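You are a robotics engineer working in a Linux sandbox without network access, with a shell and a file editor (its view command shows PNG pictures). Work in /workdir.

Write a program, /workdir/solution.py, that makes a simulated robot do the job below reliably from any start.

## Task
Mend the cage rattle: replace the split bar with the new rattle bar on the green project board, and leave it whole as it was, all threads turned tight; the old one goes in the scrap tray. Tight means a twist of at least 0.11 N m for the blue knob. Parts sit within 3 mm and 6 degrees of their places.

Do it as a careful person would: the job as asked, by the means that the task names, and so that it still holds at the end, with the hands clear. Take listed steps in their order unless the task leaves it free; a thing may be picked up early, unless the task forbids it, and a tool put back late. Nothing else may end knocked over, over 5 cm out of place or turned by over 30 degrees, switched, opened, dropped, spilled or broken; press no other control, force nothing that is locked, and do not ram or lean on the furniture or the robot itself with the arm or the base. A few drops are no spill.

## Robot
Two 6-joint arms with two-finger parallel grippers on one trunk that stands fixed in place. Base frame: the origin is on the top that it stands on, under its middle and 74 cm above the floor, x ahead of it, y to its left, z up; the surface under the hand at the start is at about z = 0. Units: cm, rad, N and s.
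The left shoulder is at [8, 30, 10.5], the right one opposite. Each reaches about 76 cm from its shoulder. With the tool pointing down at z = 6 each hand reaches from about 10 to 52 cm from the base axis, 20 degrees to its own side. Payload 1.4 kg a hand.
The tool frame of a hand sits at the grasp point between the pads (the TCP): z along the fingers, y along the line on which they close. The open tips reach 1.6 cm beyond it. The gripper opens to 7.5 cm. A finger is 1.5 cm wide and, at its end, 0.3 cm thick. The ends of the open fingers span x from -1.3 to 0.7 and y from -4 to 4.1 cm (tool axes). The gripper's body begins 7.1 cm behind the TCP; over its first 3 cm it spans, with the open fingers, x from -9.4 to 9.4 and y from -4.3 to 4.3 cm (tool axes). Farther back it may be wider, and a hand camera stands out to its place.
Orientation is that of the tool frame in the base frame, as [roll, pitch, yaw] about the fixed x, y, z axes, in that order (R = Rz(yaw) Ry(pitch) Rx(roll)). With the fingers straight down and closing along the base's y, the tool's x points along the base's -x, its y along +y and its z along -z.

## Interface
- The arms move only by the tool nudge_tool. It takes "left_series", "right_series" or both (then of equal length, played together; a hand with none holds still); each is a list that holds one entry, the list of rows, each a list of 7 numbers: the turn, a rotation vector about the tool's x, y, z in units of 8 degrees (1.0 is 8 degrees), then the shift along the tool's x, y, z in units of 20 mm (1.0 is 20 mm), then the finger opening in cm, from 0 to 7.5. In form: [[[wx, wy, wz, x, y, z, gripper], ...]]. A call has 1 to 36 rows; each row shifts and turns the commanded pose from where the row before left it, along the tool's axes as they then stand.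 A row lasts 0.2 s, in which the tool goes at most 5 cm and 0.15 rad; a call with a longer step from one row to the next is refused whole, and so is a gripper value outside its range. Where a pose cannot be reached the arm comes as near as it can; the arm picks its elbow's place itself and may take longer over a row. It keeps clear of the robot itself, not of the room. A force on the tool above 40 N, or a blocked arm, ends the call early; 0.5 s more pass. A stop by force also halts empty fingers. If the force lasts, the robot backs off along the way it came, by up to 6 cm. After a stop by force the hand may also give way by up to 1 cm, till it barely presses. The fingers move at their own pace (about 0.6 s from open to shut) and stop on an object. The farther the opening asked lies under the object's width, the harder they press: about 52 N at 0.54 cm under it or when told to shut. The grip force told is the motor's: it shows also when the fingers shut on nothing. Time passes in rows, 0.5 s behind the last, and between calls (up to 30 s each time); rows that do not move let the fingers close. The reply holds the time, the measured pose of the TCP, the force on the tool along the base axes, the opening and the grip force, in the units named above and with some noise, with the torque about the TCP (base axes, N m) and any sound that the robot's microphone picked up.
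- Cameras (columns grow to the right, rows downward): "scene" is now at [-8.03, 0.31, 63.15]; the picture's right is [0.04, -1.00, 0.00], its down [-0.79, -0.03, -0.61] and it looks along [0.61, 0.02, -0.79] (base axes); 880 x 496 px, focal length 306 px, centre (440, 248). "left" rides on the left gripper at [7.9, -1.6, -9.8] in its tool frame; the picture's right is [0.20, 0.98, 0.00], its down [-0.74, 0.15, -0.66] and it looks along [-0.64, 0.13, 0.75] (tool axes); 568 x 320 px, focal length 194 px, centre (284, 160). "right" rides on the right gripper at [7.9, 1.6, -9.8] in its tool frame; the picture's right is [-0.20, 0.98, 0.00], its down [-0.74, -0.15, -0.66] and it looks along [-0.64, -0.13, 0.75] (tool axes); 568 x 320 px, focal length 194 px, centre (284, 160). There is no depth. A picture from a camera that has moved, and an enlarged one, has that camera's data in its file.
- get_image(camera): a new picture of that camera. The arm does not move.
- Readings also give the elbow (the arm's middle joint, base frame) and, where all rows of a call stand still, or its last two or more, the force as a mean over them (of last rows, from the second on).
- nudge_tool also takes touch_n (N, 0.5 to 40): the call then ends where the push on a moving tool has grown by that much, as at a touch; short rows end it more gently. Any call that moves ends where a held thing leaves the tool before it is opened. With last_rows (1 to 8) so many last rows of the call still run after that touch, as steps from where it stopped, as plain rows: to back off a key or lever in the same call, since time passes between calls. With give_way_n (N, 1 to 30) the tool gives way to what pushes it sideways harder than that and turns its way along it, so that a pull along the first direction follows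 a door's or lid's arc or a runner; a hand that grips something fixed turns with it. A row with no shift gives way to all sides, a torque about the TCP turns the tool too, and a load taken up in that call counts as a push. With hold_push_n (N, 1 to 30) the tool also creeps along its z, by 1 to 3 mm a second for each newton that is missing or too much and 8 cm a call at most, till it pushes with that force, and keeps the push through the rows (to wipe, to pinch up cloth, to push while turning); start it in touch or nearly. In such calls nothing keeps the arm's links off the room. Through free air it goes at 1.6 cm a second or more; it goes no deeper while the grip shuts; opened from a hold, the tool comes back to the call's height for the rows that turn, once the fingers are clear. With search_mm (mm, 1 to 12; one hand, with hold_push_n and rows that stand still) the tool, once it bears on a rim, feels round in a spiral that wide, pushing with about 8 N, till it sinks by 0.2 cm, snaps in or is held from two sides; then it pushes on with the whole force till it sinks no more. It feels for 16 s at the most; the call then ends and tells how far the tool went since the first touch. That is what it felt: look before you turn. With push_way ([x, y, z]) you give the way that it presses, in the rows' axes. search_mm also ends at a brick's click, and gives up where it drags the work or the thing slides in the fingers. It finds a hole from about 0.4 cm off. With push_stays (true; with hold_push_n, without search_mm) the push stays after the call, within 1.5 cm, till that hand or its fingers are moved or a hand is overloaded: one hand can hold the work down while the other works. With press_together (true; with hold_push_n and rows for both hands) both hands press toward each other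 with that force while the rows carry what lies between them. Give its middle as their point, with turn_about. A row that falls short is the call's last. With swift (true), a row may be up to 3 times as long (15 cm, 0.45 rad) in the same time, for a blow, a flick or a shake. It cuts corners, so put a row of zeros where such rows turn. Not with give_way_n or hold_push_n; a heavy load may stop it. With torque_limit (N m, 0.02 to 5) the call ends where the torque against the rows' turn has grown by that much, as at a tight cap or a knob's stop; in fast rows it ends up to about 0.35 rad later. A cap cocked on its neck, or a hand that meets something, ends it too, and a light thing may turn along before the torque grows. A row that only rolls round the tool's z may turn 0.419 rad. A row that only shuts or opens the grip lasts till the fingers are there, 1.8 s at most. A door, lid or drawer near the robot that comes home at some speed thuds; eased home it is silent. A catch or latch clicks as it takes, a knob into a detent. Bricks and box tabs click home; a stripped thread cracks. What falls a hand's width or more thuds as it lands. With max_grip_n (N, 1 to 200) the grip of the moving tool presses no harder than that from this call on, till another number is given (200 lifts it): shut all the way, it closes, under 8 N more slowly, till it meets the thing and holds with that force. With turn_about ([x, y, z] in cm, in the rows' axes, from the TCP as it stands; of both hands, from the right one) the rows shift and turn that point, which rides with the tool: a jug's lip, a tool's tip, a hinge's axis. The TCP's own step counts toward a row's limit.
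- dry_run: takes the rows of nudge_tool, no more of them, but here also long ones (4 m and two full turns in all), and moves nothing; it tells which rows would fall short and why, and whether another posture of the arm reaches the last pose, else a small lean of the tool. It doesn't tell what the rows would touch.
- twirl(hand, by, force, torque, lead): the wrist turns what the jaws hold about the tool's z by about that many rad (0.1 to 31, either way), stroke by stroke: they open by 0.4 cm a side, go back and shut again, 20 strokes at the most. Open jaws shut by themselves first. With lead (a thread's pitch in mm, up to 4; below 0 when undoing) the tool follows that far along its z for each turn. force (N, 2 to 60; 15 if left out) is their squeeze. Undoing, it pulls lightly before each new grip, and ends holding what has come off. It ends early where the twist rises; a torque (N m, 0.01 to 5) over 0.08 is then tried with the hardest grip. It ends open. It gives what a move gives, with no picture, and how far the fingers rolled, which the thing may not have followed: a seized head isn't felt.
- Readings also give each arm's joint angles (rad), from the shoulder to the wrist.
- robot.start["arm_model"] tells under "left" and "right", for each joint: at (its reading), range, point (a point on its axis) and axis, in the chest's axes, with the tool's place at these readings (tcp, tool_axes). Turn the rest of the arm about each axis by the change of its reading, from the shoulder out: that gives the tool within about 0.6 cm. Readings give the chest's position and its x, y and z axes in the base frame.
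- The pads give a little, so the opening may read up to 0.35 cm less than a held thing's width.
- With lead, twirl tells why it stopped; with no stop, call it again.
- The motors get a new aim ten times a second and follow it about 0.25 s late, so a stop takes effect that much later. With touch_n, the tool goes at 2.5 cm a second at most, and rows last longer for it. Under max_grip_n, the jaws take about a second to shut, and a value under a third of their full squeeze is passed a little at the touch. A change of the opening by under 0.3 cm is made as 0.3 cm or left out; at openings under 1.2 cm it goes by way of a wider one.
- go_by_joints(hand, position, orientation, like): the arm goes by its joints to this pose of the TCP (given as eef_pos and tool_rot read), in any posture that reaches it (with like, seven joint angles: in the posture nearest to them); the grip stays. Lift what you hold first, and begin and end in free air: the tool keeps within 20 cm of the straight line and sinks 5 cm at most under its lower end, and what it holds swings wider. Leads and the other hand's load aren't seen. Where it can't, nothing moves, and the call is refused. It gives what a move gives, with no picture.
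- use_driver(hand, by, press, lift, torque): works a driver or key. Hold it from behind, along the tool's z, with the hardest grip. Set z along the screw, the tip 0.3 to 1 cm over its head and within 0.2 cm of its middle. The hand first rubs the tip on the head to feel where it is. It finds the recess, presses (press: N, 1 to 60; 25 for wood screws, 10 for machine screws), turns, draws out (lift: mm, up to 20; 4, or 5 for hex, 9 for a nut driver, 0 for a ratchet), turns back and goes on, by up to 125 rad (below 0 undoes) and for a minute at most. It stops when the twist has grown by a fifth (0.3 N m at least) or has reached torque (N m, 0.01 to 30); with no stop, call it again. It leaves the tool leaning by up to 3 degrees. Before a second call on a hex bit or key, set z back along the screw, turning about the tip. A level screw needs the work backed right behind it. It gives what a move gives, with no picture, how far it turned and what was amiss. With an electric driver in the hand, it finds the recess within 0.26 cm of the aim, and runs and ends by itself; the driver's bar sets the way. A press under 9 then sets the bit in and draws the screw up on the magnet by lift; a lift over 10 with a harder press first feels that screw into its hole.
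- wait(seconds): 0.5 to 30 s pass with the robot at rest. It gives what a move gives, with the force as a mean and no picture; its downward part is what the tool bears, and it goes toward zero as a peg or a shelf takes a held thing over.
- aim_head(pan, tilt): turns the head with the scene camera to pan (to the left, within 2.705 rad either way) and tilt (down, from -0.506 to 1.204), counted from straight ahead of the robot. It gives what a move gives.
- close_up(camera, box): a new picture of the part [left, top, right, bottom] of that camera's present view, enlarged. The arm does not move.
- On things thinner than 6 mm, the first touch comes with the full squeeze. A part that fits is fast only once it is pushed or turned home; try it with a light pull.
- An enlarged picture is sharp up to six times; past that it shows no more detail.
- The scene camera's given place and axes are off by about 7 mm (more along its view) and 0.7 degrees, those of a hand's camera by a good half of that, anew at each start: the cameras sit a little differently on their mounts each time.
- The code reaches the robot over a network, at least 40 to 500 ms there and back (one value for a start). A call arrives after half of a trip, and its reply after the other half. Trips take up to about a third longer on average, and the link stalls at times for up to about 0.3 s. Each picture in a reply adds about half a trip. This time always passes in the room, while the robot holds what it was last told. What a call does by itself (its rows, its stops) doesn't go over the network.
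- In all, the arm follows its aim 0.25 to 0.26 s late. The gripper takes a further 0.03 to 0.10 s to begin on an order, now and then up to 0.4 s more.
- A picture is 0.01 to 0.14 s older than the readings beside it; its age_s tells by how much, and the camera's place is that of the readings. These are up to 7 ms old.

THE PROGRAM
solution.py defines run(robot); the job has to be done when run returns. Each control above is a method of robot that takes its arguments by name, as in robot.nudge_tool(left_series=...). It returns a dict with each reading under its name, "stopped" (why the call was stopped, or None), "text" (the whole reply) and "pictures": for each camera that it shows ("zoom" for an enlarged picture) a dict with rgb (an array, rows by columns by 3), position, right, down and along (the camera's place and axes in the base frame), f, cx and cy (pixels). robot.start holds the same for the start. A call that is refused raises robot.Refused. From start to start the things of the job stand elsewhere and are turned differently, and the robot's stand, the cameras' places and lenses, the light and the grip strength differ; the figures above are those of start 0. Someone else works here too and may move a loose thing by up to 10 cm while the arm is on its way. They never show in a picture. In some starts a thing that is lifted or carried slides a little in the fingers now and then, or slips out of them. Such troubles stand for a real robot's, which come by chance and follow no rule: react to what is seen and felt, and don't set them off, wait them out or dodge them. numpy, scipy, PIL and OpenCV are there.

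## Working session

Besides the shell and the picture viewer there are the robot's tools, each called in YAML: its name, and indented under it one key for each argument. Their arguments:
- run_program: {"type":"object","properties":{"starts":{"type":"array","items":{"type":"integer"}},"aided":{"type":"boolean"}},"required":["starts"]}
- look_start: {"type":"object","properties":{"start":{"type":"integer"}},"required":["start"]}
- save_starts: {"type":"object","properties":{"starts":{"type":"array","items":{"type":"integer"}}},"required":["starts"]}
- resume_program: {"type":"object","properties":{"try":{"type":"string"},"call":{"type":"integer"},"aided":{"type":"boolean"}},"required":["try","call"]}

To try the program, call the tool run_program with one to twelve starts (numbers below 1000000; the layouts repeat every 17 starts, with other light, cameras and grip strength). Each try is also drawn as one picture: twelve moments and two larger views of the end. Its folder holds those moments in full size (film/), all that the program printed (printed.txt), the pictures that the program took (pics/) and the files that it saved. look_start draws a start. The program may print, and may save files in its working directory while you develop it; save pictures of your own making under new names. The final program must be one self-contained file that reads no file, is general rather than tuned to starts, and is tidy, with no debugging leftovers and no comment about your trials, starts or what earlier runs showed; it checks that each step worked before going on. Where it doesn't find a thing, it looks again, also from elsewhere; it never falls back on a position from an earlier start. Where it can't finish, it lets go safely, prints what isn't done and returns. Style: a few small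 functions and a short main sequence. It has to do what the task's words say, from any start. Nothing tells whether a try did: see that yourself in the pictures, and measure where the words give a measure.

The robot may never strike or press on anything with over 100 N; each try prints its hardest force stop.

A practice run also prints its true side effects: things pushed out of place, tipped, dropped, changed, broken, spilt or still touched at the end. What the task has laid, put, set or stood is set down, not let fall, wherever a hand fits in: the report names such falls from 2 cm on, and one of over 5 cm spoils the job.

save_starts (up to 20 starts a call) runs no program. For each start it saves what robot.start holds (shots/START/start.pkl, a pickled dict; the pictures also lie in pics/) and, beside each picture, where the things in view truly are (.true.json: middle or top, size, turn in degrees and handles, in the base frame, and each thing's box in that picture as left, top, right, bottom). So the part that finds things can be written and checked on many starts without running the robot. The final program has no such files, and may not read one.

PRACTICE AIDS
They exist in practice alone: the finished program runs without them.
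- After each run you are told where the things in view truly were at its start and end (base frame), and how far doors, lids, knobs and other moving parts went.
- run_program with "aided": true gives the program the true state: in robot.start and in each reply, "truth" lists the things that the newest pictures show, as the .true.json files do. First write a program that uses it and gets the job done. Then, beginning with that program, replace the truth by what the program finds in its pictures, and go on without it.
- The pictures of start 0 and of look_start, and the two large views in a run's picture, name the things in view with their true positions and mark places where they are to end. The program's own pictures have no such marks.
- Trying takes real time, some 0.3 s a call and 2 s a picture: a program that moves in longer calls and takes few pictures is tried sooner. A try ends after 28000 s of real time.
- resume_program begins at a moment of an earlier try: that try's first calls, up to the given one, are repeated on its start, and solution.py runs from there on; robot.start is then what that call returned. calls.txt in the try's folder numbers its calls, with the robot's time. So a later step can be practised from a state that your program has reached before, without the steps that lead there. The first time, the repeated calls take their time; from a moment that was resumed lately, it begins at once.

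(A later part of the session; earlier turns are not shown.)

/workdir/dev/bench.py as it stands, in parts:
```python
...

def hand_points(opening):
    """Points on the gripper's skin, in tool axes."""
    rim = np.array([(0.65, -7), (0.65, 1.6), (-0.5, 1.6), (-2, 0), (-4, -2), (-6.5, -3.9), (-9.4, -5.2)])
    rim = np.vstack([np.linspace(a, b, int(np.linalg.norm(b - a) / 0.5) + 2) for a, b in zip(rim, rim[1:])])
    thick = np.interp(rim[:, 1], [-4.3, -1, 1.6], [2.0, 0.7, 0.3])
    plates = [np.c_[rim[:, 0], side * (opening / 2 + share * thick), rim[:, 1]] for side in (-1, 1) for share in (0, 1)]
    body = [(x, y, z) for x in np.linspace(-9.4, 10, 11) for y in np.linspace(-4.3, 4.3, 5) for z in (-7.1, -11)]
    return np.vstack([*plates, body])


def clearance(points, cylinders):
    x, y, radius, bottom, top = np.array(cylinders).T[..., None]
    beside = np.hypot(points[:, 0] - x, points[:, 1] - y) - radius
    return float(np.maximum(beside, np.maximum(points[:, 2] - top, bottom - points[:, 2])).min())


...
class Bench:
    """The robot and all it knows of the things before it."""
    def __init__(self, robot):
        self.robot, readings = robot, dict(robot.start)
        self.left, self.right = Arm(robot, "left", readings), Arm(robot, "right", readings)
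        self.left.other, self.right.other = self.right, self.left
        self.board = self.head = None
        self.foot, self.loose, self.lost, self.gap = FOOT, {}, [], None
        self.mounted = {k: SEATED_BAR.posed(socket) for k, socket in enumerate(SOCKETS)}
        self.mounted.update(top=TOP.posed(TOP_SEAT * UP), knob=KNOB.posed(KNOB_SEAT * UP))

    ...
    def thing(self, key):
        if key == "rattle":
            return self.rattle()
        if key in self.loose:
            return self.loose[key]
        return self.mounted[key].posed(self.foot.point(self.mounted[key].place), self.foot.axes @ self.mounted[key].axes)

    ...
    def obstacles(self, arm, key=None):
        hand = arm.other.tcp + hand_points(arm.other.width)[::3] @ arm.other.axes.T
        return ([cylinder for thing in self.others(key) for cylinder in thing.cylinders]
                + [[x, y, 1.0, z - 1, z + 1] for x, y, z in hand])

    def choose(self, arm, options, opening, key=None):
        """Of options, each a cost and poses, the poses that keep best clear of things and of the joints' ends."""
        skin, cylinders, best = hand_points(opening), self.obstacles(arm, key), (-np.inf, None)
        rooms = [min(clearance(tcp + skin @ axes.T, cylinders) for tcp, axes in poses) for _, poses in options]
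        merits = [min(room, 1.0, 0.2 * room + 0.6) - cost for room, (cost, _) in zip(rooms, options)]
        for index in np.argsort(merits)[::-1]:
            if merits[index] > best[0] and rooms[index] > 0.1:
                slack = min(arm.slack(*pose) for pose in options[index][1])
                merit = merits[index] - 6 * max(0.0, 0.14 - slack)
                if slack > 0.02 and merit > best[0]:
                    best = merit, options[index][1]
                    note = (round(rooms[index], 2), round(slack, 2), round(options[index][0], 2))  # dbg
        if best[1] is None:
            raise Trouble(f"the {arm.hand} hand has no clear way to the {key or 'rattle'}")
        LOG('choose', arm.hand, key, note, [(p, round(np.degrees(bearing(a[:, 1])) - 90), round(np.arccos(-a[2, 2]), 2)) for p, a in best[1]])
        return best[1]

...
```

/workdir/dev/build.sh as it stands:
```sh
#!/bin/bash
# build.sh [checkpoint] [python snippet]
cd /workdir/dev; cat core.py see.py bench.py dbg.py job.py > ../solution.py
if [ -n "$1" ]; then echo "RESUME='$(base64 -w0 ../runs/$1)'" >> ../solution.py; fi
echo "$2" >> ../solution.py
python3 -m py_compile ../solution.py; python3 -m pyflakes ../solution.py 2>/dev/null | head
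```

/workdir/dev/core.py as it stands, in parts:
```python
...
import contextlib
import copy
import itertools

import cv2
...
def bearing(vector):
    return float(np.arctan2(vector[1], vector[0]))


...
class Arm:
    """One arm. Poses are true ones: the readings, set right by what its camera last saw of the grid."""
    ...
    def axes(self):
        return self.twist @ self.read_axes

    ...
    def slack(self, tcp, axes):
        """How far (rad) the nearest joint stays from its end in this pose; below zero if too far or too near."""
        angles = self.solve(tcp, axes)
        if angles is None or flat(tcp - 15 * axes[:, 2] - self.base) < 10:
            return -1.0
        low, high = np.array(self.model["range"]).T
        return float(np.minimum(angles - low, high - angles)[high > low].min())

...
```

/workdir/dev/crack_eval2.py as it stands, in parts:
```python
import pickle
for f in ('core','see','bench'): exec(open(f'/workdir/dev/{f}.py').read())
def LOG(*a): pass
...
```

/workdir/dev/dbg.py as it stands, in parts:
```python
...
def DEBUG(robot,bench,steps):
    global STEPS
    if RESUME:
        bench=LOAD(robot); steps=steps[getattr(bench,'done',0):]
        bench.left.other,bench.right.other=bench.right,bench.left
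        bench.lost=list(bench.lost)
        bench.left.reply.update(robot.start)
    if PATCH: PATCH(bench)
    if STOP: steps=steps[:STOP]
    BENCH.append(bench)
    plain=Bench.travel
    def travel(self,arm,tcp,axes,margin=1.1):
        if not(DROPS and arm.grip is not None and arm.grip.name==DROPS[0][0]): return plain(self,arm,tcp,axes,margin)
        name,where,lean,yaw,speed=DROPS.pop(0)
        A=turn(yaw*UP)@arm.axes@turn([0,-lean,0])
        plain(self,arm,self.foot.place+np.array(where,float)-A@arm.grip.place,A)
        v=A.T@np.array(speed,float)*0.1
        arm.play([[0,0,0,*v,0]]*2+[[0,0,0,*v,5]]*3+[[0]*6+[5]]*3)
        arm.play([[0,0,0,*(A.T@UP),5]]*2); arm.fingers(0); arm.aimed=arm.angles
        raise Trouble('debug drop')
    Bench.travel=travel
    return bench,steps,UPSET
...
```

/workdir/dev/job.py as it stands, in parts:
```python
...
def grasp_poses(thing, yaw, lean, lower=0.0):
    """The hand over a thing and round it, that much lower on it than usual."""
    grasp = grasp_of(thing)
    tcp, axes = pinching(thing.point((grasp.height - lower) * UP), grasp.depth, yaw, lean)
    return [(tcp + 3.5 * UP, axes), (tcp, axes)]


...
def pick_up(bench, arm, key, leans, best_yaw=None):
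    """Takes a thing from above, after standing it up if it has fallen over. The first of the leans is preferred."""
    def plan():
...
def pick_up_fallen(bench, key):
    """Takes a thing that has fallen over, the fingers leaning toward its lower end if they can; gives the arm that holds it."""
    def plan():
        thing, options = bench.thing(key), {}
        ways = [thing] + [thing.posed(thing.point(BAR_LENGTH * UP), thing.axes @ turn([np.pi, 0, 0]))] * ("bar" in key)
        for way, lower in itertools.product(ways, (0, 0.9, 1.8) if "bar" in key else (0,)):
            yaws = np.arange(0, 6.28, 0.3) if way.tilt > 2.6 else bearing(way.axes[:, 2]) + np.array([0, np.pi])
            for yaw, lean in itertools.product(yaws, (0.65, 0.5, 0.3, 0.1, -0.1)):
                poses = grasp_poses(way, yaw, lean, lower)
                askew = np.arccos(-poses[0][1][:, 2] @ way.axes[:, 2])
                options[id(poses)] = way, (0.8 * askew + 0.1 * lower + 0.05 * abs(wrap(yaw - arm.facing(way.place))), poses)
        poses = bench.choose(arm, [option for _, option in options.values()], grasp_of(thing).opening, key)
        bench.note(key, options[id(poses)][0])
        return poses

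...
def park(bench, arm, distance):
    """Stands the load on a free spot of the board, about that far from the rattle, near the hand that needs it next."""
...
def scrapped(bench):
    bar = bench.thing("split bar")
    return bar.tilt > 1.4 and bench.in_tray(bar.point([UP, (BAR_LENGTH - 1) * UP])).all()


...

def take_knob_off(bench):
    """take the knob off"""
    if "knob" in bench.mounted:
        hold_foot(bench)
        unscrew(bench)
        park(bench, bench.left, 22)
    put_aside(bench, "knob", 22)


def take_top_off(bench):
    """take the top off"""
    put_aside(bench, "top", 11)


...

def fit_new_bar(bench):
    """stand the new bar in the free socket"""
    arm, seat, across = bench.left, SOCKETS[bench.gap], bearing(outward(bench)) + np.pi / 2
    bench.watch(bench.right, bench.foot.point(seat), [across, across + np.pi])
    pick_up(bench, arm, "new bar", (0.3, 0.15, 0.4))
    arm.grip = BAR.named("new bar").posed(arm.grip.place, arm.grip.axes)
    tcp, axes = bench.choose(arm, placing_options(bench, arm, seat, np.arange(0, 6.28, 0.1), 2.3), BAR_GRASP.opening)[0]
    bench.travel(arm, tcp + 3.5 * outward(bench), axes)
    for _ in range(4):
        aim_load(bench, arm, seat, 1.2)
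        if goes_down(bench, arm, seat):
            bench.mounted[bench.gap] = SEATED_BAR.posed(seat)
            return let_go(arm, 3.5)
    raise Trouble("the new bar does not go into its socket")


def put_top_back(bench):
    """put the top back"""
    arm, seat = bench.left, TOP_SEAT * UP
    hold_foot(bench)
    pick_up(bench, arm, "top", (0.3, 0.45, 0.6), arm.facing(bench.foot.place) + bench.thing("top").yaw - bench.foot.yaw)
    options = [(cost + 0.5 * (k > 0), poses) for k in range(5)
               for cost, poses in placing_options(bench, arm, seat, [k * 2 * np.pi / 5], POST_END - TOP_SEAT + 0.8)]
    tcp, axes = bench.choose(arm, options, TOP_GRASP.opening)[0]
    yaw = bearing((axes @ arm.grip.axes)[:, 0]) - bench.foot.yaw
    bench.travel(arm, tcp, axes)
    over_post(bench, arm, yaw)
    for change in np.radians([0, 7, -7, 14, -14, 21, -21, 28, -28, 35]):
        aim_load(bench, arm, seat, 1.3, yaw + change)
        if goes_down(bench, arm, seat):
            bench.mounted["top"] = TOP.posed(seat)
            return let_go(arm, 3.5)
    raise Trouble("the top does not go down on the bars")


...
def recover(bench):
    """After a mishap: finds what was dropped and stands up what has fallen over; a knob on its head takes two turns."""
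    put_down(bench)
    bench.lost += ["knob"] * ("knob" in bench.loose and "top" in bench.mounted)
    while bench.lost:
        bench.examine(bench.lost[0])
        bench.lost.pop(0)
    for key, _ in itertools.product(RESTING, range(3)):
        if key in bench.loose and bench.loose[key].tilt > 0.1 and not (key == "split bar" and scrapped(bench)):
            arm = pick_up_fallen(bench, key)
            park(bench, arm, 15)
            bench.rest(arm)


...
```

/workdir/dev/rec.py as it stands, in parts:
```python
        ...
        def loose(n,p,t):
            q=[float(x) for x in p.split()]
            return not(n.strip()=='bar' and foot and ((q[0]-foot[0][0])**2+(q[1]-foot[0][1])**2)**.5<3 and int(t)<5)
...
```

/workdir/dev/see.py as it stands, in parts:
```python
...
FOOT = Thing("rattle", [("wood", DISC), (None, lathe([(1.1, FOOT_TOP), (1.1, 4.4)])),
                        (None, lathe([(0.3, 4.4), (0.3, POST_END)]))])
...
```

```bash
cd /workdir/dev && cp bench.py /tmp/bench_old.py && python3 - <<'EOF'
def sub(path,old,new):
    s=open(path).read(); assert s.count(old)==1,(path,old[:50],s.count(old)); open(path,'w').write(s.replace(old,new))
s=open('bench.py').read()
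i=s.index('def hand_points'); j=s.index('def clearance')
s=s[:i]+'''@functools.lru_cache(maxsize=64)
def hand_points(opening):
    """Points on the gripper's skin, in tool axes: the edges and outer faces of the fingers, and the body."""
    rim = np.array([(0.65, -7), (0.65, 1.6), (-0.5, 1.6), (-2, 0), (-4, -2), (-6.5, -3.9), (-9.4, -5.2)])
    face = [(x, z) for x in np.arange(-9, 0.1, 1.0) for z in np.arange(-6.5, np.interp(x, *rim[:1:-1].T), 1.0)]
    rim = np.vstack([np.linspace(a, b, int(np.linalg.norm(b - a) / 0.5) + 2) for a, b in zip(rim, rim[1:])])
    fingers = [(x, side * (opening / 2 + outer * np.interp(z, [-4.3, -1, 1.6], [2.0, 0.7, 0.3])), z)
               for side in (-1, 1) for outer, points in ((0, rim), (1, rim), (1, face)) for x, z in points]
    body = [(x, y, z) for x in np.linspace(-9.4, 10, 21) for y in np.linspace(-4.3, 4.3, 10) for z in (-7.1, -9, -11)
            if z > -8 or abs(x) > 9 or abs(y) > 4]
    return np.array(fingers + body)


'''+s[j:]
open('bench.py','w').write(s)
sub('core.py','import copy\n','import copy\nimport functools\n')
sub('bench.py','''hand_points(arm.other.width)[::3] @''','''hand_points(arm.other.width)[::5] @''')
sub('bench.py','''        self.foot, self.loose, self.lost, self.gap = FOOT, {}, [], None
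''','''        self.foot, self.loose, self.lost, self.gap, self.hemmed_in = FOOT, {}, [], None, None
''')
sub('bench.py','''        if best[1] is None:
''','''        if best[1] is None:
            self.hemmed_in = key
''')
sub('job.py','''            yaws = np.arange(0, 6.28, 0.3) if way.tilt > 2.6 else bearing(way.axes[:, 2]) + np.array([0, np.pi])
''','''            yaws = bearing(way.axes[:, 2]) + np.array([0, np.pi]) if 0.1 < way.tilt < 2.6 else np.arange(0, 6.28, 0.3)
''')
sub('job.py','''        if key in bench.loose and bench.loose[key].tilt > 0.1 and not (key == "split bar" and scrapped(bench)):
            arm = pick_up_fallen(bench, key)
            park(bench, arm, 15)
''','''        awkward = key in bench.loose and (bench.loose[key].tilt > 0.1 or key == bench.hemmed_in)
        if awkward and not (key == "split bar" and scrapped(bench)):
            arm, bench.hemmed_in = pick_up_fallen(bench, key), None
            park(bench, arm, 15)
''')
sub('dbg.py',"        bench.lost=list(bench.lost)\n","        bench.lost=list(bench.lost); bench.hemmed_in=getattr(bench,'hemmed_in',None)\n")
EOF
cat > /workdir/dev/cmp_choose.py <<'EOF'
import sys,time,pickle
sys.path.insert(0,'/workdir/dev')
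for f in ('core','see','bench','job'): exec(open(f'/workdir/dev/{f}.py').read())
np.set_printoptions(precision=2,suppress=True,linewidth=200)
new=hand_points
s=open('/tmp/bench_old.py').read(); exec(s[s.index('def hand_points'):s.index('def clearance')]); old=hand_points
print(len(old(2.4)),len(new(2.4)))
def LOG(*a):
    if a[0]=='choose': print('   ',a[2],[float(x) for x in a[3]],a[4][-1][1],float(a[4][-1][2]),end=' |')
def load(path):
    class U(pickle.Unpickler):
        def persistent_load(s,k): return None if k=='robot' else (np.zeros(k[1],np.uint8) if k[0]=='img' else k[1]) if isinstance(k,tuple) else globals()[k[4:]]
    return U(open(path,'rb')).load()[1]
class Stop(Exception): pass
def approach(self,arm,key,plan): plan(); raise Stop
Bench.approach=approach; Bench.rest=lambda *a:None; Arm.fingers=lambda *a,**k:None
holds_foot=lambda b:False
for run in ('047_start20','047_start21','047_start22'):
    for ck,f in (('survey',hold_foot),('survey',knob_arc),('take_knob_off',lambda b:pick_up(b,b.left,'top',(0.3,0.45,0.6))),('take_top_off',lambda b:pick_up(b,b.right,0,(0.75,0.6,0.45,0.3,0.15))),('put_top_back',knob_arc),('put_top_back',lambda b:pick_up(b,b.left,'knob',(0.3,))),('fit_new_bar',lambda b:pick_up(b,b.left,'top',(0.3,0.45,0.6)))):
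        for hand_points in (old,new):
            b=load(f'/workdir/runs/{run}/ck_{ck}.pkl'); t=time.time()
            try: f(b)
            except Stop: pass
            except Trouble as e: print(e,end='')
        print(' %.1fs'%(time.time()-t))
EOF
python3 /workdir/dev/cmp_choose.py
```

```text
318 648
    None [0.46, 0.35, 0.18] -35 0.85 |    None [0.46, 0.35, 0.18] -35 0.85 | 0.4s
    knob [0.6, 0.33, -0.84] 8 0.3 |    knob [0.6, 0.33, -0.84] 8 0.3 | 0.2s
    top [0.54, 0.42, 0.03] -70 0.3 |    top [0.54, 0.42, 0.03] -70 0.3 | 0.1s
    0 [0.67, 0.83, 0.1] 86 0.6 |    0 [0.35, 1.03, 0.06] 86 0.75 | 0.2s
    knob [0.6, 0.32, -0.84] 8 0.3 |    knob [0.6, 0.32, -0.84] 8 0.3 | 0.3s
    knob [2.48, 0.75, 0.0] -20 0.3 |    knob [2.48, 0.75, 0.0] -20 0.3 | 0.0s
    top [2.8, 0.68, 0.0] -56 0.3 |    top [2.8, 0.68, 0.0] -56 0.3 | 0.1s
    None [0.46, 0.49, 0.18] -35 0.85 |    None [0.46, 0.49, 0.18] -35 0.85 | 0.3s
    knob [0.6, 0.2, -0.84] 11 0.3 |    knob [0.6, 0.2, -0.84] 11 0.3 | 0.2s
    top [0.54, 0.34, 0.03] -66 0.3 |    top [0.54, 0.34, 0.03] -66 0.3 | 0.1s
    0 [0.67, 0.67, 0.12] 85 0.6 |    0 [0.37, 0.83, 0.07] 85 0.75 | 0.2s
    knob [0.6, 0.22, -0.84] 11 0.3 |    knob [0.6, 0.22, -0.84] 11 0.3 | 0.3s
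    knob [4.91, 0.65, 0.0] -39 0.3 |    knob [4.91, 0.65, 0.0] -39 0.3 | 0.0s
    top [3.1, 0.73, 0.0] -50 0.3 |    top [3.1, 0.73, 0.0] -50 0.3 | 0.1s
    None [0.46, 0.63, 0.18] -35 0.85 |    None [0.46, 0.63, 0.18] -35 0.85 | 0.3s
    knob [0.6, 0.21, -0.84] 18 0.3 |    knob [0.6, 0.21, -0.84] 18 0.3 | 0.2s
    top [0.54, 0.31, 0.05] -68 0.3 |    top [0.54, 0.31, 0.05] -68 0.3 | 0.1s
    0 [0.63, 0.24, 0.18] 17 0.3 |    0 [0.63, 0.24, 0.18] 17 0.3 | 0.3s
    knob [0.6, 0.24, -0.84] 18 0.3 |    knob [0.6, 0.24, -0.84] 18 0.3 | 0.3s
    knob [4.91, 0.69, 0.0] -27 0.3 |    knob [4.91, 0.69, 0.0] -27 0.3 | 0.1s
    top [2.64, 0.74, 0.0] -42 0.3 |    top [2.64, 0.74, 0.0] -42 0.3 | 0.1s
```

```bash
cd /workdir && python3 - <<'EOF'
s=open('dev/cmp_choose.py').read()
exec(s[:s.index("for run in")])
b=load('/workdir/runs/047_start21/ck_take_top_off.pkl')
th=b.thing(0); cyl=b.obstacles(b.right,0); 
for yaw,lean in ((85,0.45),(85,0.6),(85,0.75),(94,0.6),(77,0.6),(17,0.3),(0,0.3),(0,0.6)):
  for hp in (old,new):
    skin=hp(2.4); tcp,axes=grasp_poses(th,np.radians(yaw),lean)[1]
    P=tcp+skin@axes.T
    c=[clearance(p[None],cyl) for p in P]; i=int(np.argmin(c)); j=int(np.argmin([clearance(P[i][None],[k]) for k in cyl]))
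    print(yaw,lean,round(c[i],2),skin[i],np.array(cyl[j]),end=' | ')
  print(round(b.right.slack(tcp,axes),2))
EOF
```

```text
318 648
85 0.45 0.51 [-2.    1.75  0.  ] [35.23  0.11  0.5   2.2   8.4 ] | 85 0.45 0.03 [-1.    2.49 -2.5 ] [34.43 -2.47  0.3   5.2  10.7 ] | 0.64
85 0.6 0.67 [ 0.65  1.2  -1.74] [35.29 -5.03  0.5   2.2   8.4 ] | 85 0.6 0.3 [-1.   2.1 -1.5] [34.43 -2.47  0.3   5.2  10.7 ] | 0.8
85 0.75 0.37 [ 0.65  1.2  -1.74] [35.29 -5.03  0.5   2.2   8.4 ] | 85 0.75 0.36 [-2.   2.1 -1.5] [34.43 -2.47  0.3   5.2  10.7 ] | 0.96
94 0.6 0.36 [ 0.65  2.01 -1.27] [35.29 -5.03  0.5   2.2   8.4 ] | 94 0.6 0.36 [ 0.65  2.01 -1.27] [35.29 -5.03  0.5   2.2   8.4 ] | 0.69
77 0.6 0.59 [-1.7   1.7   0.32] [35.23  0.11  0.5   2.2   8.4 ] | 77 0.6 0.02 [-1.    2.49 -2.5 ] [34.43 -2.47  0.3   5.2  10.7 ] | 0.88
17 0.3 -0.22 [ 4.18  4.3  -7.1 ] [29.36  0.42  1.   12.3  14.3 ] | 17 0.3 -0.37 [ 3.21  4.3  -7.1 ] [30.53 -0.23  1.   13.53 15.53] | 0.56
0 0.3 -0.45 [ 4.18  4.3  -7.1 ] [30.33  2.01  1.   12.63 14.63] | 0 0.3 -0.57 [ 5.15  4.3  -7.1 ] [30.33  2.01  1.   12.63 14.63] | 0.51
0 0.6 -0.46 [ 6.12  4.3  -7.1 ] [27.72  2.18  1.    8.86 10.86] | 0 0.6 -0.51 [ 5.15  4.3  -7.1 ] [28.39  1.39  1.   10.44 12.44] | 0.84
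```

```bash
cd /workdir && dev/build.sh
```

```text
(no output)
```

run_program:
  starts: [24,26,28,29,30,31,32,34,37,38]
  aided: true

```text
start 24: the program ran to its end; ended at 1279 s after 926 calls; force stops 0; side effects: none; picture: runs/055_start24/film.png
truly, at the start (base frame, cm): red rattle ring middle [38.5, 2.0, 3.0], turned 90.0 degrees; rattle bar middle [39.3, 4.6, 4.8], turned 90.0 degrees; rattle bar middle [36.3, 3.6, 4.8], turned 90.0 degrees; rattle bar middle [36.3, 0.4, 4.8], turned 90.0 degrees; rattle bar middle [38.5, 15.0, 4.4], turned 90.0 degrees; rattle top middle [38.5, 2.0, 8.7], turned 90.0 degrees; blue knob middle [38.5, 2.0, 11.1], turned 90.0 degrees; split bar middle [41.2, 2.0, 4.8], turned 90.0 degrees; rattle scrap top [38.5, -12.5, 1.2], turned 90.0 degrees; scrap tray middle [38.5, -12.5, 1.9], turned 90.0 degrees; pink t-shirt middle [23.9, 50.7, 3.2], its own corners (two of the hem, then the upper outer ends) [[34.1, 53.4, 0.2], [25.2, 54.9, 0.1], [16.6, 57.9, 0.3], [27.7, 41.4, 0.1]], the middle of its top edge [14.3, 47.3, 0.9], 23% lying open; rattle foot middle [38.5, 2.0, 5.7], turned 90.0 degrees; green project board middle [38.5, 2.0, 1.2], turned 90.0 degrees
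truly, at the end (base frame, cm): red rattle ring middle [40.1, 1.5, 3.0], turned 75.0 degrees; yellow rattle ring middle [40.1, 1.5, 4.5], turned 75.0 degrees; rattle bar middle [38.2, 3.5, 4.8], turned 82.0 degrees; rattle bar middle [37.5, 0.4, 4.8], turned 87.0 degrees; rattle bar middle [40.2, -1.2, 4.8], turned 84.0 degrees; rattle top middle [40.0, 1.5, 8.7], turned 149.0 degrees; blue knob middle [40.0, 1.5, 11.1], turned 150.0 degrees; split bar middle [39.2, -12.5, 1.7], turned 119.0 degrees; rattle scrap top [38.9, -12.6, 1.2], turned 90.0 degrees; scrap tray middle [38.9, -12.6, 1.9], turned 90.0 degrees; pink t-shirt middle [23.9, 50.7, 3.2], its own corners (two of the hem, then the upper outer ends) [[34.1, 53.4, 0.2], [25.2, 54.9, 0.1], [16.6, 57.9, 0.3], [27.7, 41.4, 0.1]], the middle of its top edge [14.3, 47.3, 0.9], 23% lying open; green project board middle [38.9, 1.9, 1.2], turned 90.0 degrees; rattle foot middle [40.0, 1.5, 5.7], turned 77.0 degrees
While trying to take the knob off: the left arm was stopped on its way (stopped in row 13 (left hand): the held thing left the tool; the commanded pose is now the measured one).
While trying to lay the split bar in the scrap tray: the right arm cannot reach that far.
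While trying to put the top back: the left arm was stopped on its way (stopped in row 6 (left hand): the held thing left the tool; the commanded pose is now the measured one).
The rattle is mended, its knob is tight and the split bar lies in the scrap tray.

start 26: the program ran to its end; ended at 1006 s after 661 calls; force stops 0; side effects: none; picture: runs/055_start26/film.png
truly, at the start (base frame, cm): rattle bar middle [36.3, 3.6, 4.8], turned 90.0 degrees; rattle bar middle [36.3, 0.4, 4.8], turned 90.0 degrees; rattle bar middle [38.5, 15.0, 4.4], turned 90.0 degrees; rattle top middle [38.5, 2.0, 8.7], turned 90.0 degrees; blue knob middle [38.5, 2.0, 11.1], turned 90.0 degrees; rattle scrap top [38.5, -12.5, 1.2], turned 90.0 degrees; scrap tray middle [38.5, -12.5, 1.9], turned 90.0 degrees; pink t-shirt middle [23.9, 50.7, 3.2], its own corners (two of the hem, then the upper outer ends) [[34.1, 53.4, 0.2], [25.2, 54.9, 0.1], [16.6, 57.9, 0.3], [27.7, 41.4, 0.1]], the middle of its top edge [14.3, 47.3, 0.9], 23% lying open; rattle foot middle [38.5, 2.0, 5.7], turned 90.0 degrees; green project board middle [38.5, 2.0, 1.2], turned 90.0 degrees
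truly, at the end (base frame, cm): red rattle ring middle [38.8, 1.4, 3.0], turned 86.0 degrees; rattle bar middle [39.8, 3.9, 4.8], turned 85.0 degrees; rattle bar middle [36.7, 3.1, 4.8], turned 85.0 degrees; rattle bar middle [36.5, 0.0, 4.8], turned 85.0 degrees; rattle bar middle [39.4, -1.2, 4.8], turned 84.0 degrees; rattle top middle [38.8, 1.4, 8.7], turned 86.0 degrees; blue knob middle [38.8, 1.4, 11.1], turned 139.0 degrees; split bar middle [38.1, -13.0, 1.7], turned 119.0 degrees; rattle scrap top [38.5, -12.8, 1.2], turned 90.0 degrees; pink t-shirt middle [23.9, 50.7, 3.2], its own corners (two of the hem, then the upper outer ends) [[34.1, 53.4, 0.2], [25.2, 54.9, 0.1], [16.6, 57.9, 0.3], [27.7, 41.4, 0.1]], the middle of its top edge [14.3, 47.3, 0.9], 23% lying open; scrap tray middle [38.5, -12.8, 1.9], turned 90.0 degrees; rattle foot middle [38.8, 1.4, 5.7], turned 86.0 degrees; green project board middle [38.5, 1.7, 1.2], turned 90.0 degrees; coloured pencil middle [-8.1, -51.1, 9.0], turned 20.0 degrees
While trying to take the knob off: the left arm was stopped on its way (out of reach).
While trying to take the knob off: the left arm was stopped on its way (out of reach).
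The rattle is mended, its knob is tight and the split bar lies in the scrap tray.

start 28: the program ran to its end; ended at 1029 s after 672 calls; force stops 0; side effects: none; picture: runs/055_start28/film.png
truly, at the start (base frame, cm): red rattle ring middle [38.5, 2.0, 3.0], turned 90.0 degrees; rattle bar middle [39.3, 4.6, 4.8], turned 90.0 degrees; rattle bar middle [36.3, 3.6, 4.8], turned 90.0 degrees; rattle bar middle [36.3, 0.4, 4.8], turned 90.0 degrees; rattle bar middle [38.5, 15.0, 4.4], turned 90.0 degrees; rattle top middle [38.5, 2.0, 8.7], turned 90.0 degrees; blue knob middle [38.5, 2.0, 11.1], turned 90.0 degrees; rattle scrap top [38.5, -12.5, 1.2], turned 90.0 degrees; scrap tray middle [38.5, -12.5, 1.9], turned 90.0 degrees; pink t-shirt middle [23.9, 50.7, 3.2], its own corners (two of the hem, then the upper outer ends) [[34.1, 53.4, 0.2], [25.2, 54.9, 0.1], [16.6, 57.9, 0.3], [27.7, 41.4, 0.1]], the middle of its top edge [14.3, 47.3, 0.9], 23% lying open; rattle foot middle [38.5, 2.0, 5.7], turned 90.0 degrees; green project board middle [38.5, 2.0, 1.2], turned 90.0 degrees
truly, at the end (base frame, cm): red rattle ring middle [40.2, 1.7, 3.0], turned 90.0 degrees; yellow rattle ring middle [40.2, 1.6, 4.5], turned 90.0 degrees; rattle bar middle [40.9, 4.3, 4.8], turned 82.0 degrees; rattle bar middle [37.9, 3.2, 4.8], turned 93.0 degrees; rattle bar middle [38.0, 0.1, 4.8], turned 99.0 degrees; rattle bar middle [41.0, -0.8, 4.8], turned 99.0 degrees; rattle top middle [40.1, 1.7, 8.7], turned 92.0 degrees; blue knob middle [40.1, 1.7, 11.1], turned 139.0 degrees; split bar middle [38.8, -12.2, 1.7], turned 118.0 degrees; rattle scrap top [39.0, -12.2, 1.2], turned 90.0 degrees; pink t-shirt middle [23.9, 50.7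, 3.2], its own corners (two of the hem, then the upper outer ends) [[34.1, 53.4, 0.2], [25.2, 54.9, 0.1], [16.6, 57.9, 0.3], [27.7, 41.4, 0.1]], the middle of its top edge [14.3, 47.3, 0.9], 23% lying open; scrap tray middle [39.0, -12.2, 1.9], turned 90.0 degrees; green project board middle [39.0, 2.3, 1.2], turned 90.0 degrees; rattle foot middle [40.1, 1.7, 5.7], turned 92.0 degrees; coloured pencil middle [-8.1, -51.1, 9.0], turned 20.0 degrees
The rattle is mended, its knob is tight and the split bar lies in the scrap tray.

start 29: the program ran to its end; ended at 974 s after 673 calls; force stops 0; side effects: none; picture: runs/055_start29/film.png
truly, at the start (base frame, cm): red rattle ring middle [38.5, 2.0, 3.0], turned 90.0 degrees; rattle bar middle [39.3, 4.6, 4.8], turned 90.0 degrees; rattle bar middle [36.3, 3.6, 4.8], turned 90.0 degrees; rattle bar middle [36.3, 0.4, 4.8], turned 90.0 degrees; rattle bar middle [38.5, 15.0, 4.4], turned 90.0 degrees; rattle top middle [38.5, 2.0, 8.7], turned 90.0 degrees; blue knob middle [38.5, 2.0, 11.1], turned 90.0 degrees; rattle scrap top [38.5, -12.5, 1.2], turned 90.0 degrees; scrap tray middle [38.5, -12.5, 1.9], turned 90.0 degrees; pink t-shirt middle [23.9, 50.7, 3.2], its own corners (two of the hem, then the upper outer ends) [[34.1, 53.4, 0.2], [25.2, 54.9, 0.1], [16.6, 57.9, 0.3], [27.7, 41.4, 0.1]], the middle of its top edge [14.3, 47.3, 0.9], 23% lying open; rattle foot middle [38.5, 2.0, 5.7], turned 90.0 degrees; green project board middle [38.5, 2.0, 1.2], turned 90.0 degrees
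truly, at the end (base frame, cm): red rattle ring middle [39.7, 1.8, 3.0], turned 90.0 degrees; yellow rattle ring middle [39.7, 1.8, 4.5], turned 90.0 degrees; rattle bar middle [40.5, 4.3, 4.8], turned 85.0 degrees; rattle bar middle [37.5, 3.3, 4.8], turned 87.0 degrees; rattle bar middle [37.6, 0.2, 4.8], turned 88.0 degrees; rattle bar middle [40.6, -0.8, 4.8], turned 90.0 degrees; rattle top middle [39.7, 1.7, 8.7], turned 90.0 degrees; blue knob middle [39.7, 1.8, 11.1], turned 78.0 degrees; split bar middle [38.8, -12.7, 1.7], turned 121.0 degrees; rattle scrap top [39.1, -12.5, 1.2], turned 90.0 degrees; scrap tray middle [39.1, -12.5, 1.9], turned 90.0 degrees; pink t-shirt middle [23.9, 50.7, 3.2], its own corners (two of the hem, then the upper outer ends) [[34.1, 53.4, 0.2], [25.2, 54.9, 0.1], [16.6, 57.9, 0.3], [27.7, 41.4, 0.1]], the middle of its top edge [14.3, 47.3, 0.9], 23% lying open; rattle foot middle [39.7, 1.8, 5.7], turned 91.0 degrees; green project board middle [39.1, 2.0, 1.2], turned 90.0 degrees
The rattle is mended, its knob is tight and the split bar lies in the scrap tray.

start 30: the program ran to its end; ended at 1213 s after 717 calls; force stops 0; side effects: none; picture: runs/055_start30/film.png
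truly, at the start (base frame, cm): red rattle ring middle [38.5, 2.0, 3.0], turned 90.0 degrees; rattle bar middle [39.3, 4.6, 4.8], turned 90.0 degrees; rattle bar middle [36.3, 3.6, 4.8], turned 90.0 degrees; rattle bar middle [36.3, 0.4, 4.8], turned 90.0 degrees; rattle bar middle [38.5, 15.0, 4.4], turned 90.0 degrees; rattle top middle [38.5, 2.0, 8.7], turned 90.0 degrees; blue knob middle [38.5, 2.0, 11.1], turned 90.0 degrees; split bar middle [41.2, 2.0, 4.8], turned 90.0 degrees; rattle scrap top [38.5, -12.5, 1.2], turned 90.0 degrees; scrap tray middle [38.5, -12.5, 1.9], turned 90.0 degrees; pink t-shirt middle [23.9, 50.7, 3.2], its own corners (two of the hem, then the upper outer ends) [[34.1, 53.4, 0.2], [25.2, 54.9, 0.1], [16.6, 57.9, 0.3], [27.7, 41.4, 0.1]], the middle of its top edge [14.3, 47.3, 0.9], 23% lying open; rattle foot middle [38.5, 2.0, 5.7], turned 90.0 degrees; green project board middle [38.5, 2.0, 1.2], turned 90.0 degrees
truly, at the end (base frame, cm): red rattle ring middle [39.5, 1.6, 3.0], turned 85.0 degrees; yellow rattle ring middle [39.5, 1.6, 4.5], turned 85.0 degrees; rattle bar middle [40.5, 4.2, 4.8], turned 104.0 degrees; rattle bar middle [37.5, 3.4, 4.8], turned 95.0 degrees; rattle bar middle [37.3, 0.2, 4.8], turned 103.0 degrees; rattle bar middle [40.2, -0.9, 4.8], turned 106.0 degrees; rattle top middle [39.5, 1.6, 8.7], turned 86.0 degrees; blue knob middle [39.5, 1.7, 11.1], turned 114.0 degrees; split bar middle [38.6, -12.6, 1.7], turned 119.0 degrees; rattle scrap top [38.8, -12.3, 1.2], turned 90.0 degrees; pink t-shirt middle [23.9, 50.7, 3.2], its own corners (two of the hem, then the upper outer ends) [[34.1, 53.4, 0.2], [25.2, 54.9, 0.1], [16.6, 57.9, 0.3], [27.7, 41.4, 0.1]], the middle of its top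 edge [14.3, 47.3, 0.9], 23% lying open; scrap tray middle [38.8, -12.3, 1.9], turned 90.0 degrees; green project board middle [38.9, 2.2, 1.2], turned 90.0 degrees; rattle foot middle [39.5, 1.7, 5.7], turned 86.0 degrees; coloured pencil middle [-8.1, -51.1, 9.0], turned 20.0 degrees
The rattle is mended, its knob is tight and the split bar lies in the scrap tray.

start 31: the program ran to its end; ended at 1227 s after 664 calls; force stops 0; side effects: none; picture: runs/055_start31/film.png
truly, at the start (base frame, cm): red rattle ring middle [38.5, 2.0, 3.0], turned 90.0 degrees; rattle bar middle [39.3, 4.6, 4.8], turned 90.0 degrees; rattle bar middle [36.3, 3.6, 4.8], turned 90.0 degrees; rattle bar middle [36.3, 0.4, 4.8], turned 90.0 degrees; rattle bar middle [38.5, 15.0, 4.4], turned 90.0 degrees; rattle top middle [38.5, 2.0, 8.7], turned 90.0 degrees; blue knob middle [38.5, 2.0, 11.1], turned 90.0 degrees; rattle scrap top [38.5, -12.5, 1.2], turned 90.0 degrees; scrap tray middle [38.5, -12.5, 1.9], turned 90.0 degrees; pink t-shirt middle [23.9, 50.7, 3.2], its own corners (two of the hem, then the upper outer ends) [[34.1, 53.4, 0.2], [25.2, 54.9, 0.1], [16.6, 57.9, 0.3], [27.7, 41.4, 0.1]], the middle of its top edge [14.3, 47.3, 0.9], 23% lying open; rattle foot middle [38.5, 2.0, 5.7], turned 90.0 degrees; green project board middle [38.5, 2.0, 1.2], turned 90.0 degrees
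truly, at the end (base frame, cm): red rattle ring middle [39.5, 1.7, 3.0], turned 86.0 degrees; yellow rattle ring middle [39.5, 1.7, 4.5], turned 86.0 degrees; rattle bar middle [40.6, 4.2, 4.8], turned 79.0 degrees; rattle bar middle [37.5, 3.5, 4.8], turned 80.0 degrees; rattle bar middle [37.2, 0.3, 4.8], turned 82.0 degrees; rattle bar middle [40.1, -0.9, 4.8], turned 80.0 degrees; rattle top middle [39.5, 1.7, 8.7], turned 84.0 degrees; blue knob middle [39.5, 1.7, 11.1], turned -175.0 degrees; split bar middle [38.8, -12.6, 1.7], turned 115.0 degrees; rattle scrap top [38.9, -12.5, 1.2], turned 90.0 degrees; pink t-shirt middle [23.9, 50.7, 3.2], its own corners (two of the hem, then the upper outer ends) [[34.1, 53.4, 0.2], [25.2, 54.9, 0.1], [16.6, 57.9, 0.3], [27.7, 41.4, 0.1]], the middle of its top edge [14.3, 47.3, 0.9], 23% lying open; scrap tray middle [38.9, -12.5, 1.9], turned 90.0 degrees; green project board middle [38.9, 2.0, 1.2], turned 90.0 degrees; rattle foot middle [39.5, 1.7, 5.7], turned 86.0 degrees
While trying to take the knob off: the left arm was stopped on its way (stopped in row 16 (left hand): the held thing left the tool; the commanded pose is now the measured one).
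The rattle is mended, its knob is tight and the split bar lies in the scrap tray.

start 32: the program ran to its end; ended at 987 s after 670 calls; force stops 0; side effects: none; picture: runs/055_start32/film.png
truly, at the start (base frame, cm): red rattle ring middle [38.5, 2.0, 3.0], turned 90.0 degrees; rattle bar middle [36.3, 3.6, 4.8], turned 90.0 degrees; rattle bar middle [36.3, 0.4, 4.8], turned 90.0 degrees; rattle bar middle [38.5, 15.0, 4.4], turned 90.0 degrees; rattle top middle [38.5, 2.0, 8.7], turned 90.0 degrees; blue knob middle [38.5, 2.0, 11.1], turned 90.0 degrees; rattle scrap top [38.5, -12.5, 1.2], turned 90.0 degrees; scrap tray middle [38.5, -12.5, 1.9], turned 90.0 degrees; pink t-shirt middle [23.9, 50.7, 3.2], its own corners (two of the hem, then the upper outer ends) [[34.1, 53.4, 0.2], [25.2, 54.9, 0.1], [16.6, 57.9, 0.3], [27.7, 41.4, 0.1]], the middle of its top edge [14.3, 47.3, 0.9], 23% lying open; rattle foot middle [38.5, 2.0, 5.7], turned 90.0 degrees; green project board middle [38.5, 2.0, 1.2], turned 90.0 degrees
truly, at the end (base frame, cm): red rattle ring middle [39.3, 1.8, 3.0], turned 91.0 degrees; yellow rattle ring middle [39.3, 1.8, 4.5], turned 91.0 degrees; rattle bar middle [40.2, 4.4, 4.8], turned 104.0 degrees; rattle bar middle [37.2, 3.4, 4.8], turned 100.0 degrees; rattle bar middle [37.3, 0.2, 4.8], turned 106.0 degrees; rattle bar middle [40.3, -0.7, 4.8], turned 98.0 degrees; rattle top middle [39.4, 1.8, 8.7], turned 91.0 degrees; blue knob middle [39.4, 1.9, 11.1], turned -176.0 degrees; split bar middle [38.8, -12.4, 1.7], turned 118.0 degrees; rattle scrap top [38.9, -12.4, 1.2], turned 90.0 degrees; scrap tray middle [38.9, -12.4, 1.9], turned 90.0 degrees; pink t-shirt middle [23.9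, 50.7, 3.2], its own corners (two of the hem, then the upper outer ends) [[34.1, 53.4, 0.2], [25.2, 54.9, 0.1], [16.6, 57.9, 0.3], [27.7, 41.4, 0.1]], the middle of its top edge [14.3, 47.3, 0.9], 23% lying open; rattle foot middle [39.4, 1.9, 5.7], turned 91.0 degrees; green project board middle [38.9, 2.0, 1.2], turned 90.0 degrees
The rattle is mended, its knob is tight and the split bar lies in the scrap tray.

start 34: the program ran to its end; ended at 1083 s after 610 calls; force stops 0; side effects: none; picture: runs/055_start34/film.png
truly, at the start (base frame, cm): rattle bar middle [26.3, 3.6, 4.8], turned 90.0 degrees; rattle bar middle [26.3, 0.4, 4.8], turned 90.0 degrees; rattle bar middle [28.5, 15.0, 4.4], turned 90.0 degrees; rattle top middle [28.5, 2.0, 8.7], turned 90.0 degrees; blue knob middle [28.5, 2.0, 11.1], turned 90.0 degrees; rattle scrap top [28.5, -12.5, 1.2], turned 90.0 degrees; scrap tray middle [28.5, -12.5, 1.9], turned 90.0 degrees; rattle foot middle [28.5, 2.0, 5.7], turned 90.0 degrees; green project board middle [28.5, 2.0, 1.2], turned 90.0 degrees; pink t-shirt middle [13.9, 50.7, 3.2], its own corners (two of the hem, then the upper outer ends) [[24.1, 53.4, 0.2], [15.2, 54.9, 0.1], [6.6, 57.9, 0.3], [17.7, 41.4, 0.1]], the middle of its top edge [4.3, 47.3, 0.9], 23% lying open
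truly, at the end (base frame, cm): red rattle ring middle [29.0, 1.9, 3.0], turned 86.0 degrees; rattle bar middle [27.0, 3.7, 4.8], turned 85.0 degrees; rattle bar middle [26.8, 0.5, 4.8], turned 86.0 degrees; rattle bar middle [29.7, -0.7, 4.8], turned 87.0 degrees; rattle top middle [29.1, 1.9, 8.7], turned 86.0 degrees; blue knob middle [29.1, 2.0, 11.1], turned 90.0 degrees; split bar middle [28.1, -12.7, 1.7], turned 130.0 degrees; rattle scrap top [28.6, -12.5, 1.2], turned 90.0 degrees; scrap tray middle [28.6, -12.5, 1.9], turned 90.0 degrees; pink t-shirt middle [13.9, 50.7, 3.2], its own corners (two of the hem, then the upper outer ends) [[24.1, 53.4, 0.2], [15.2, 54.9, 0.1], [6.6, 57.9, 0.3], [17.7, 41.4, 0.1]], the middle of its top edge [4.3, 47.3, 0.9], 23% lying open; rattle foot middle [29.1, 2.0, 5.7], turned 86.0 degrees; green project board middle [28.6, 2.0, 1.2], turned 90.0 degrees
The rattle is mended, its knob is tight and the split bar lies in the scrap tray.

start 37: the program ran to its end; ended at 1074 s after 658 calls; force stops 0; side effects: none; picture: runs/055_start37/film.png
truly, at the start (base frame, cm): rattle bar middle [26.3, 3.6, 4.8], turned 90.0 degrees; rattle bar middle [26.3, 0.4, 4.8], turned 90.0 degrees; rattle bar middle [28.5, 15.0, 4.4], turned 90.0 degrees; rattle top middle [28.5, 2.0, 8.7], turned 90.0 degrees; blue knob middle [28.5, 2.0, 11.1], turned 90.0 degrees; rattle scrap top [28.5, -12.5, 1.2], turned 90.0 degrees; scrap tray middle [28.5, -12.5, 1.9], turned 90.0 degrees; rattle foot middle [28.5, 2.0, 5.7], turned 90.0 degrees; green project board middle [28.5, 2.0, 1.2], turned 90.0 degrees; pink t-shirt middle [13.9, 50.7, 3.2], its own corners (two of the hem, then the upper outer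 ends) [[24.1, 53.4, 0.2], [15.2, 54.9, 0.1], [6.6, 57.9, 0.3], [17.7, 41.4, 0.1]], the middle of its top edge [4.3, 47.3, 0.9], 23% lying open
truly, at the end (base frame, cm): red rattle ring middle [28.7, 1.8, 3.0], turned 86.0 degrees; rattle bar middle [26.7, 3.5, 4.8], turned 84.0 degrees; rattle bar middle [26.4, 0.4, 4.8], turned 91.0 degrees; rattle bar middle [29.4, -0.8, 4.8], turned 85.0 degrees; rattle top middle [28.7, 1.8, 8.7], turned 86.0 degrees; blue knob middle [28.7, 1.8, 11.1], turned 128.0 degrees; split bar middle [28.4, -12.5, 1.7], turned 128.0 degrees; rattle scrap top [28.5, -12.5, 1.2], turned 90.0 degrees; scrap tray middle [28.5, -12.5, 1.9], turned 90.0 degrees; pink t-shirt middle [13.9, 50.7, 3.2], its own corners (two of the hem, then the upper outer ends) [[24.1, 53.4, 0.2], [15.2, 54.9, 0.1], [6.6, 57.9, 0.3], [17.7, 41.4, 0.1]], the middle of its top edge [4.3, 47.3, 0.9], 23% lying open; rattle foot middle [28.7, 1.8, 5.7], turned 86.0 degrees; green project board middle [28.5, 1.9, 1.2], turned 90.0 degrees
While trying to take the knob off: the left arm was stopped on its way (stopped in row 1 (left hand): the held thing left the tool; the commanded pose is now the measured one).
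The rattle is mended, its knob is tight and the split bar lies in the scrap tray.

start 38: the program ran to its end; ended at 1173 s after 672 calls; force stops 0; side effects: none; picture: runs/055_start38/film.png
truly, at the start (base frame, cm): rattle bar middle [31.3, -1.4, 4.8], turned 90.0 degrees; rattle bar middle [31.3, -4.6, 4.8], turned 90.0 degrees; rattle bar middle [33.5, 10.0, 4.4], turned 90.0 degrees; rattle top middle [33.5, -3.0, 8.7], turned 90.0 degrees; blue knob middle [33.5, -3.0, 11.1], turned 90.0 degrees; rattle scrap top [33.5, -17.5, 1.2], turned 90.0 degrees; scrap tray middle [33.5, -17.5, 1.9], turned 90.0 degrees; pink t-shirt middle [18.9, 45.7, 3.2], its own corners (two of the hem, then the upper outer ends) [[29.1, 48.4, 0.2], [20.2, 49.9, 0.1], [11.6, 52.9, 0.3], [22.7, 36.4, 0.1]], the middle of its top edge [9.3, 42.3, 0.9], 23% lying open; rattle foot middle [33.5, -3.0, 5.7], turned 90.0 degrees; green project board middle [33.5, -3.0, 1.2], turned 90.0 degrees
truly, at the end (base frame, cm): red rattle ring middle [34.3, -4.3, 3.0], turned 101.0 degrees; rattle bar middle [34.7, -1.7, 4.8], turned 97.0 degrees; rattle bar middle [31.9, -3.1, 4.8], turned 96.0 degrees; rattle bar middle [32.4, -6.2, 4.8], turned 95.0 degrees; rattle bar middle [35.5, -6.8, 4.8], turned 91.0 degrees; rattle top middle [34.3, -4.4, 8.7], turned 98.0 degrees; blue knob middle [34.3, -4.3, 11.1], turned 140.0 degrees; split bar middle [33.4, -17.6, 1.7], turned 114.0 degrees; rattle scrap top [33.9, -17.5, 1.2], turned 90.0 degrees; scrap tray middle [33.9, -17.5, 1.9], turned 90.0 degrees; pink t-shirt middle [18.9, 45.7, 3.2], its own corners (two of the hem, then the upper outer ends) [[29.1, 48.4, 0.2], [20.2, 49.9, 0.1], [11.6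, 52.9, 0.3], [22.7, 36.4, 0.1]], the middle of its top edge [9.3, 42.3, 0.9], 23% lying open; rattle foot middle [34.3, -4.3, 5.7], turned 99.0 degrees; green project board middle [34.0, -3.0, 1.2], turned 90.0 degrees
While trying to screw the knob on tight: the right hand has lost its hold on the foot.
The rattle is mended, its knob is tight and the split bar lies in the scrap tray.
```

```bash
cd /workdir && python3 -c "
from PIL import Image
im=Image.open('runs/055_start24/film.png'); print(im.size)
w,h=im.size; im.crop((0,int(h*0.58),w,h)).save('/tmp/m.png')"; ls runs/055_start24/film | tr '\n' ' '
```

```text
(1280, 1000)
00_0s.png 01_124s.png 02_362s.png 03_540s.png 04_734s.png 05_836s.png 06_970s.png 07_1059s.png 08_1119s.png 09_1184s.png 10_1265s.png 11_1279s.png 
```

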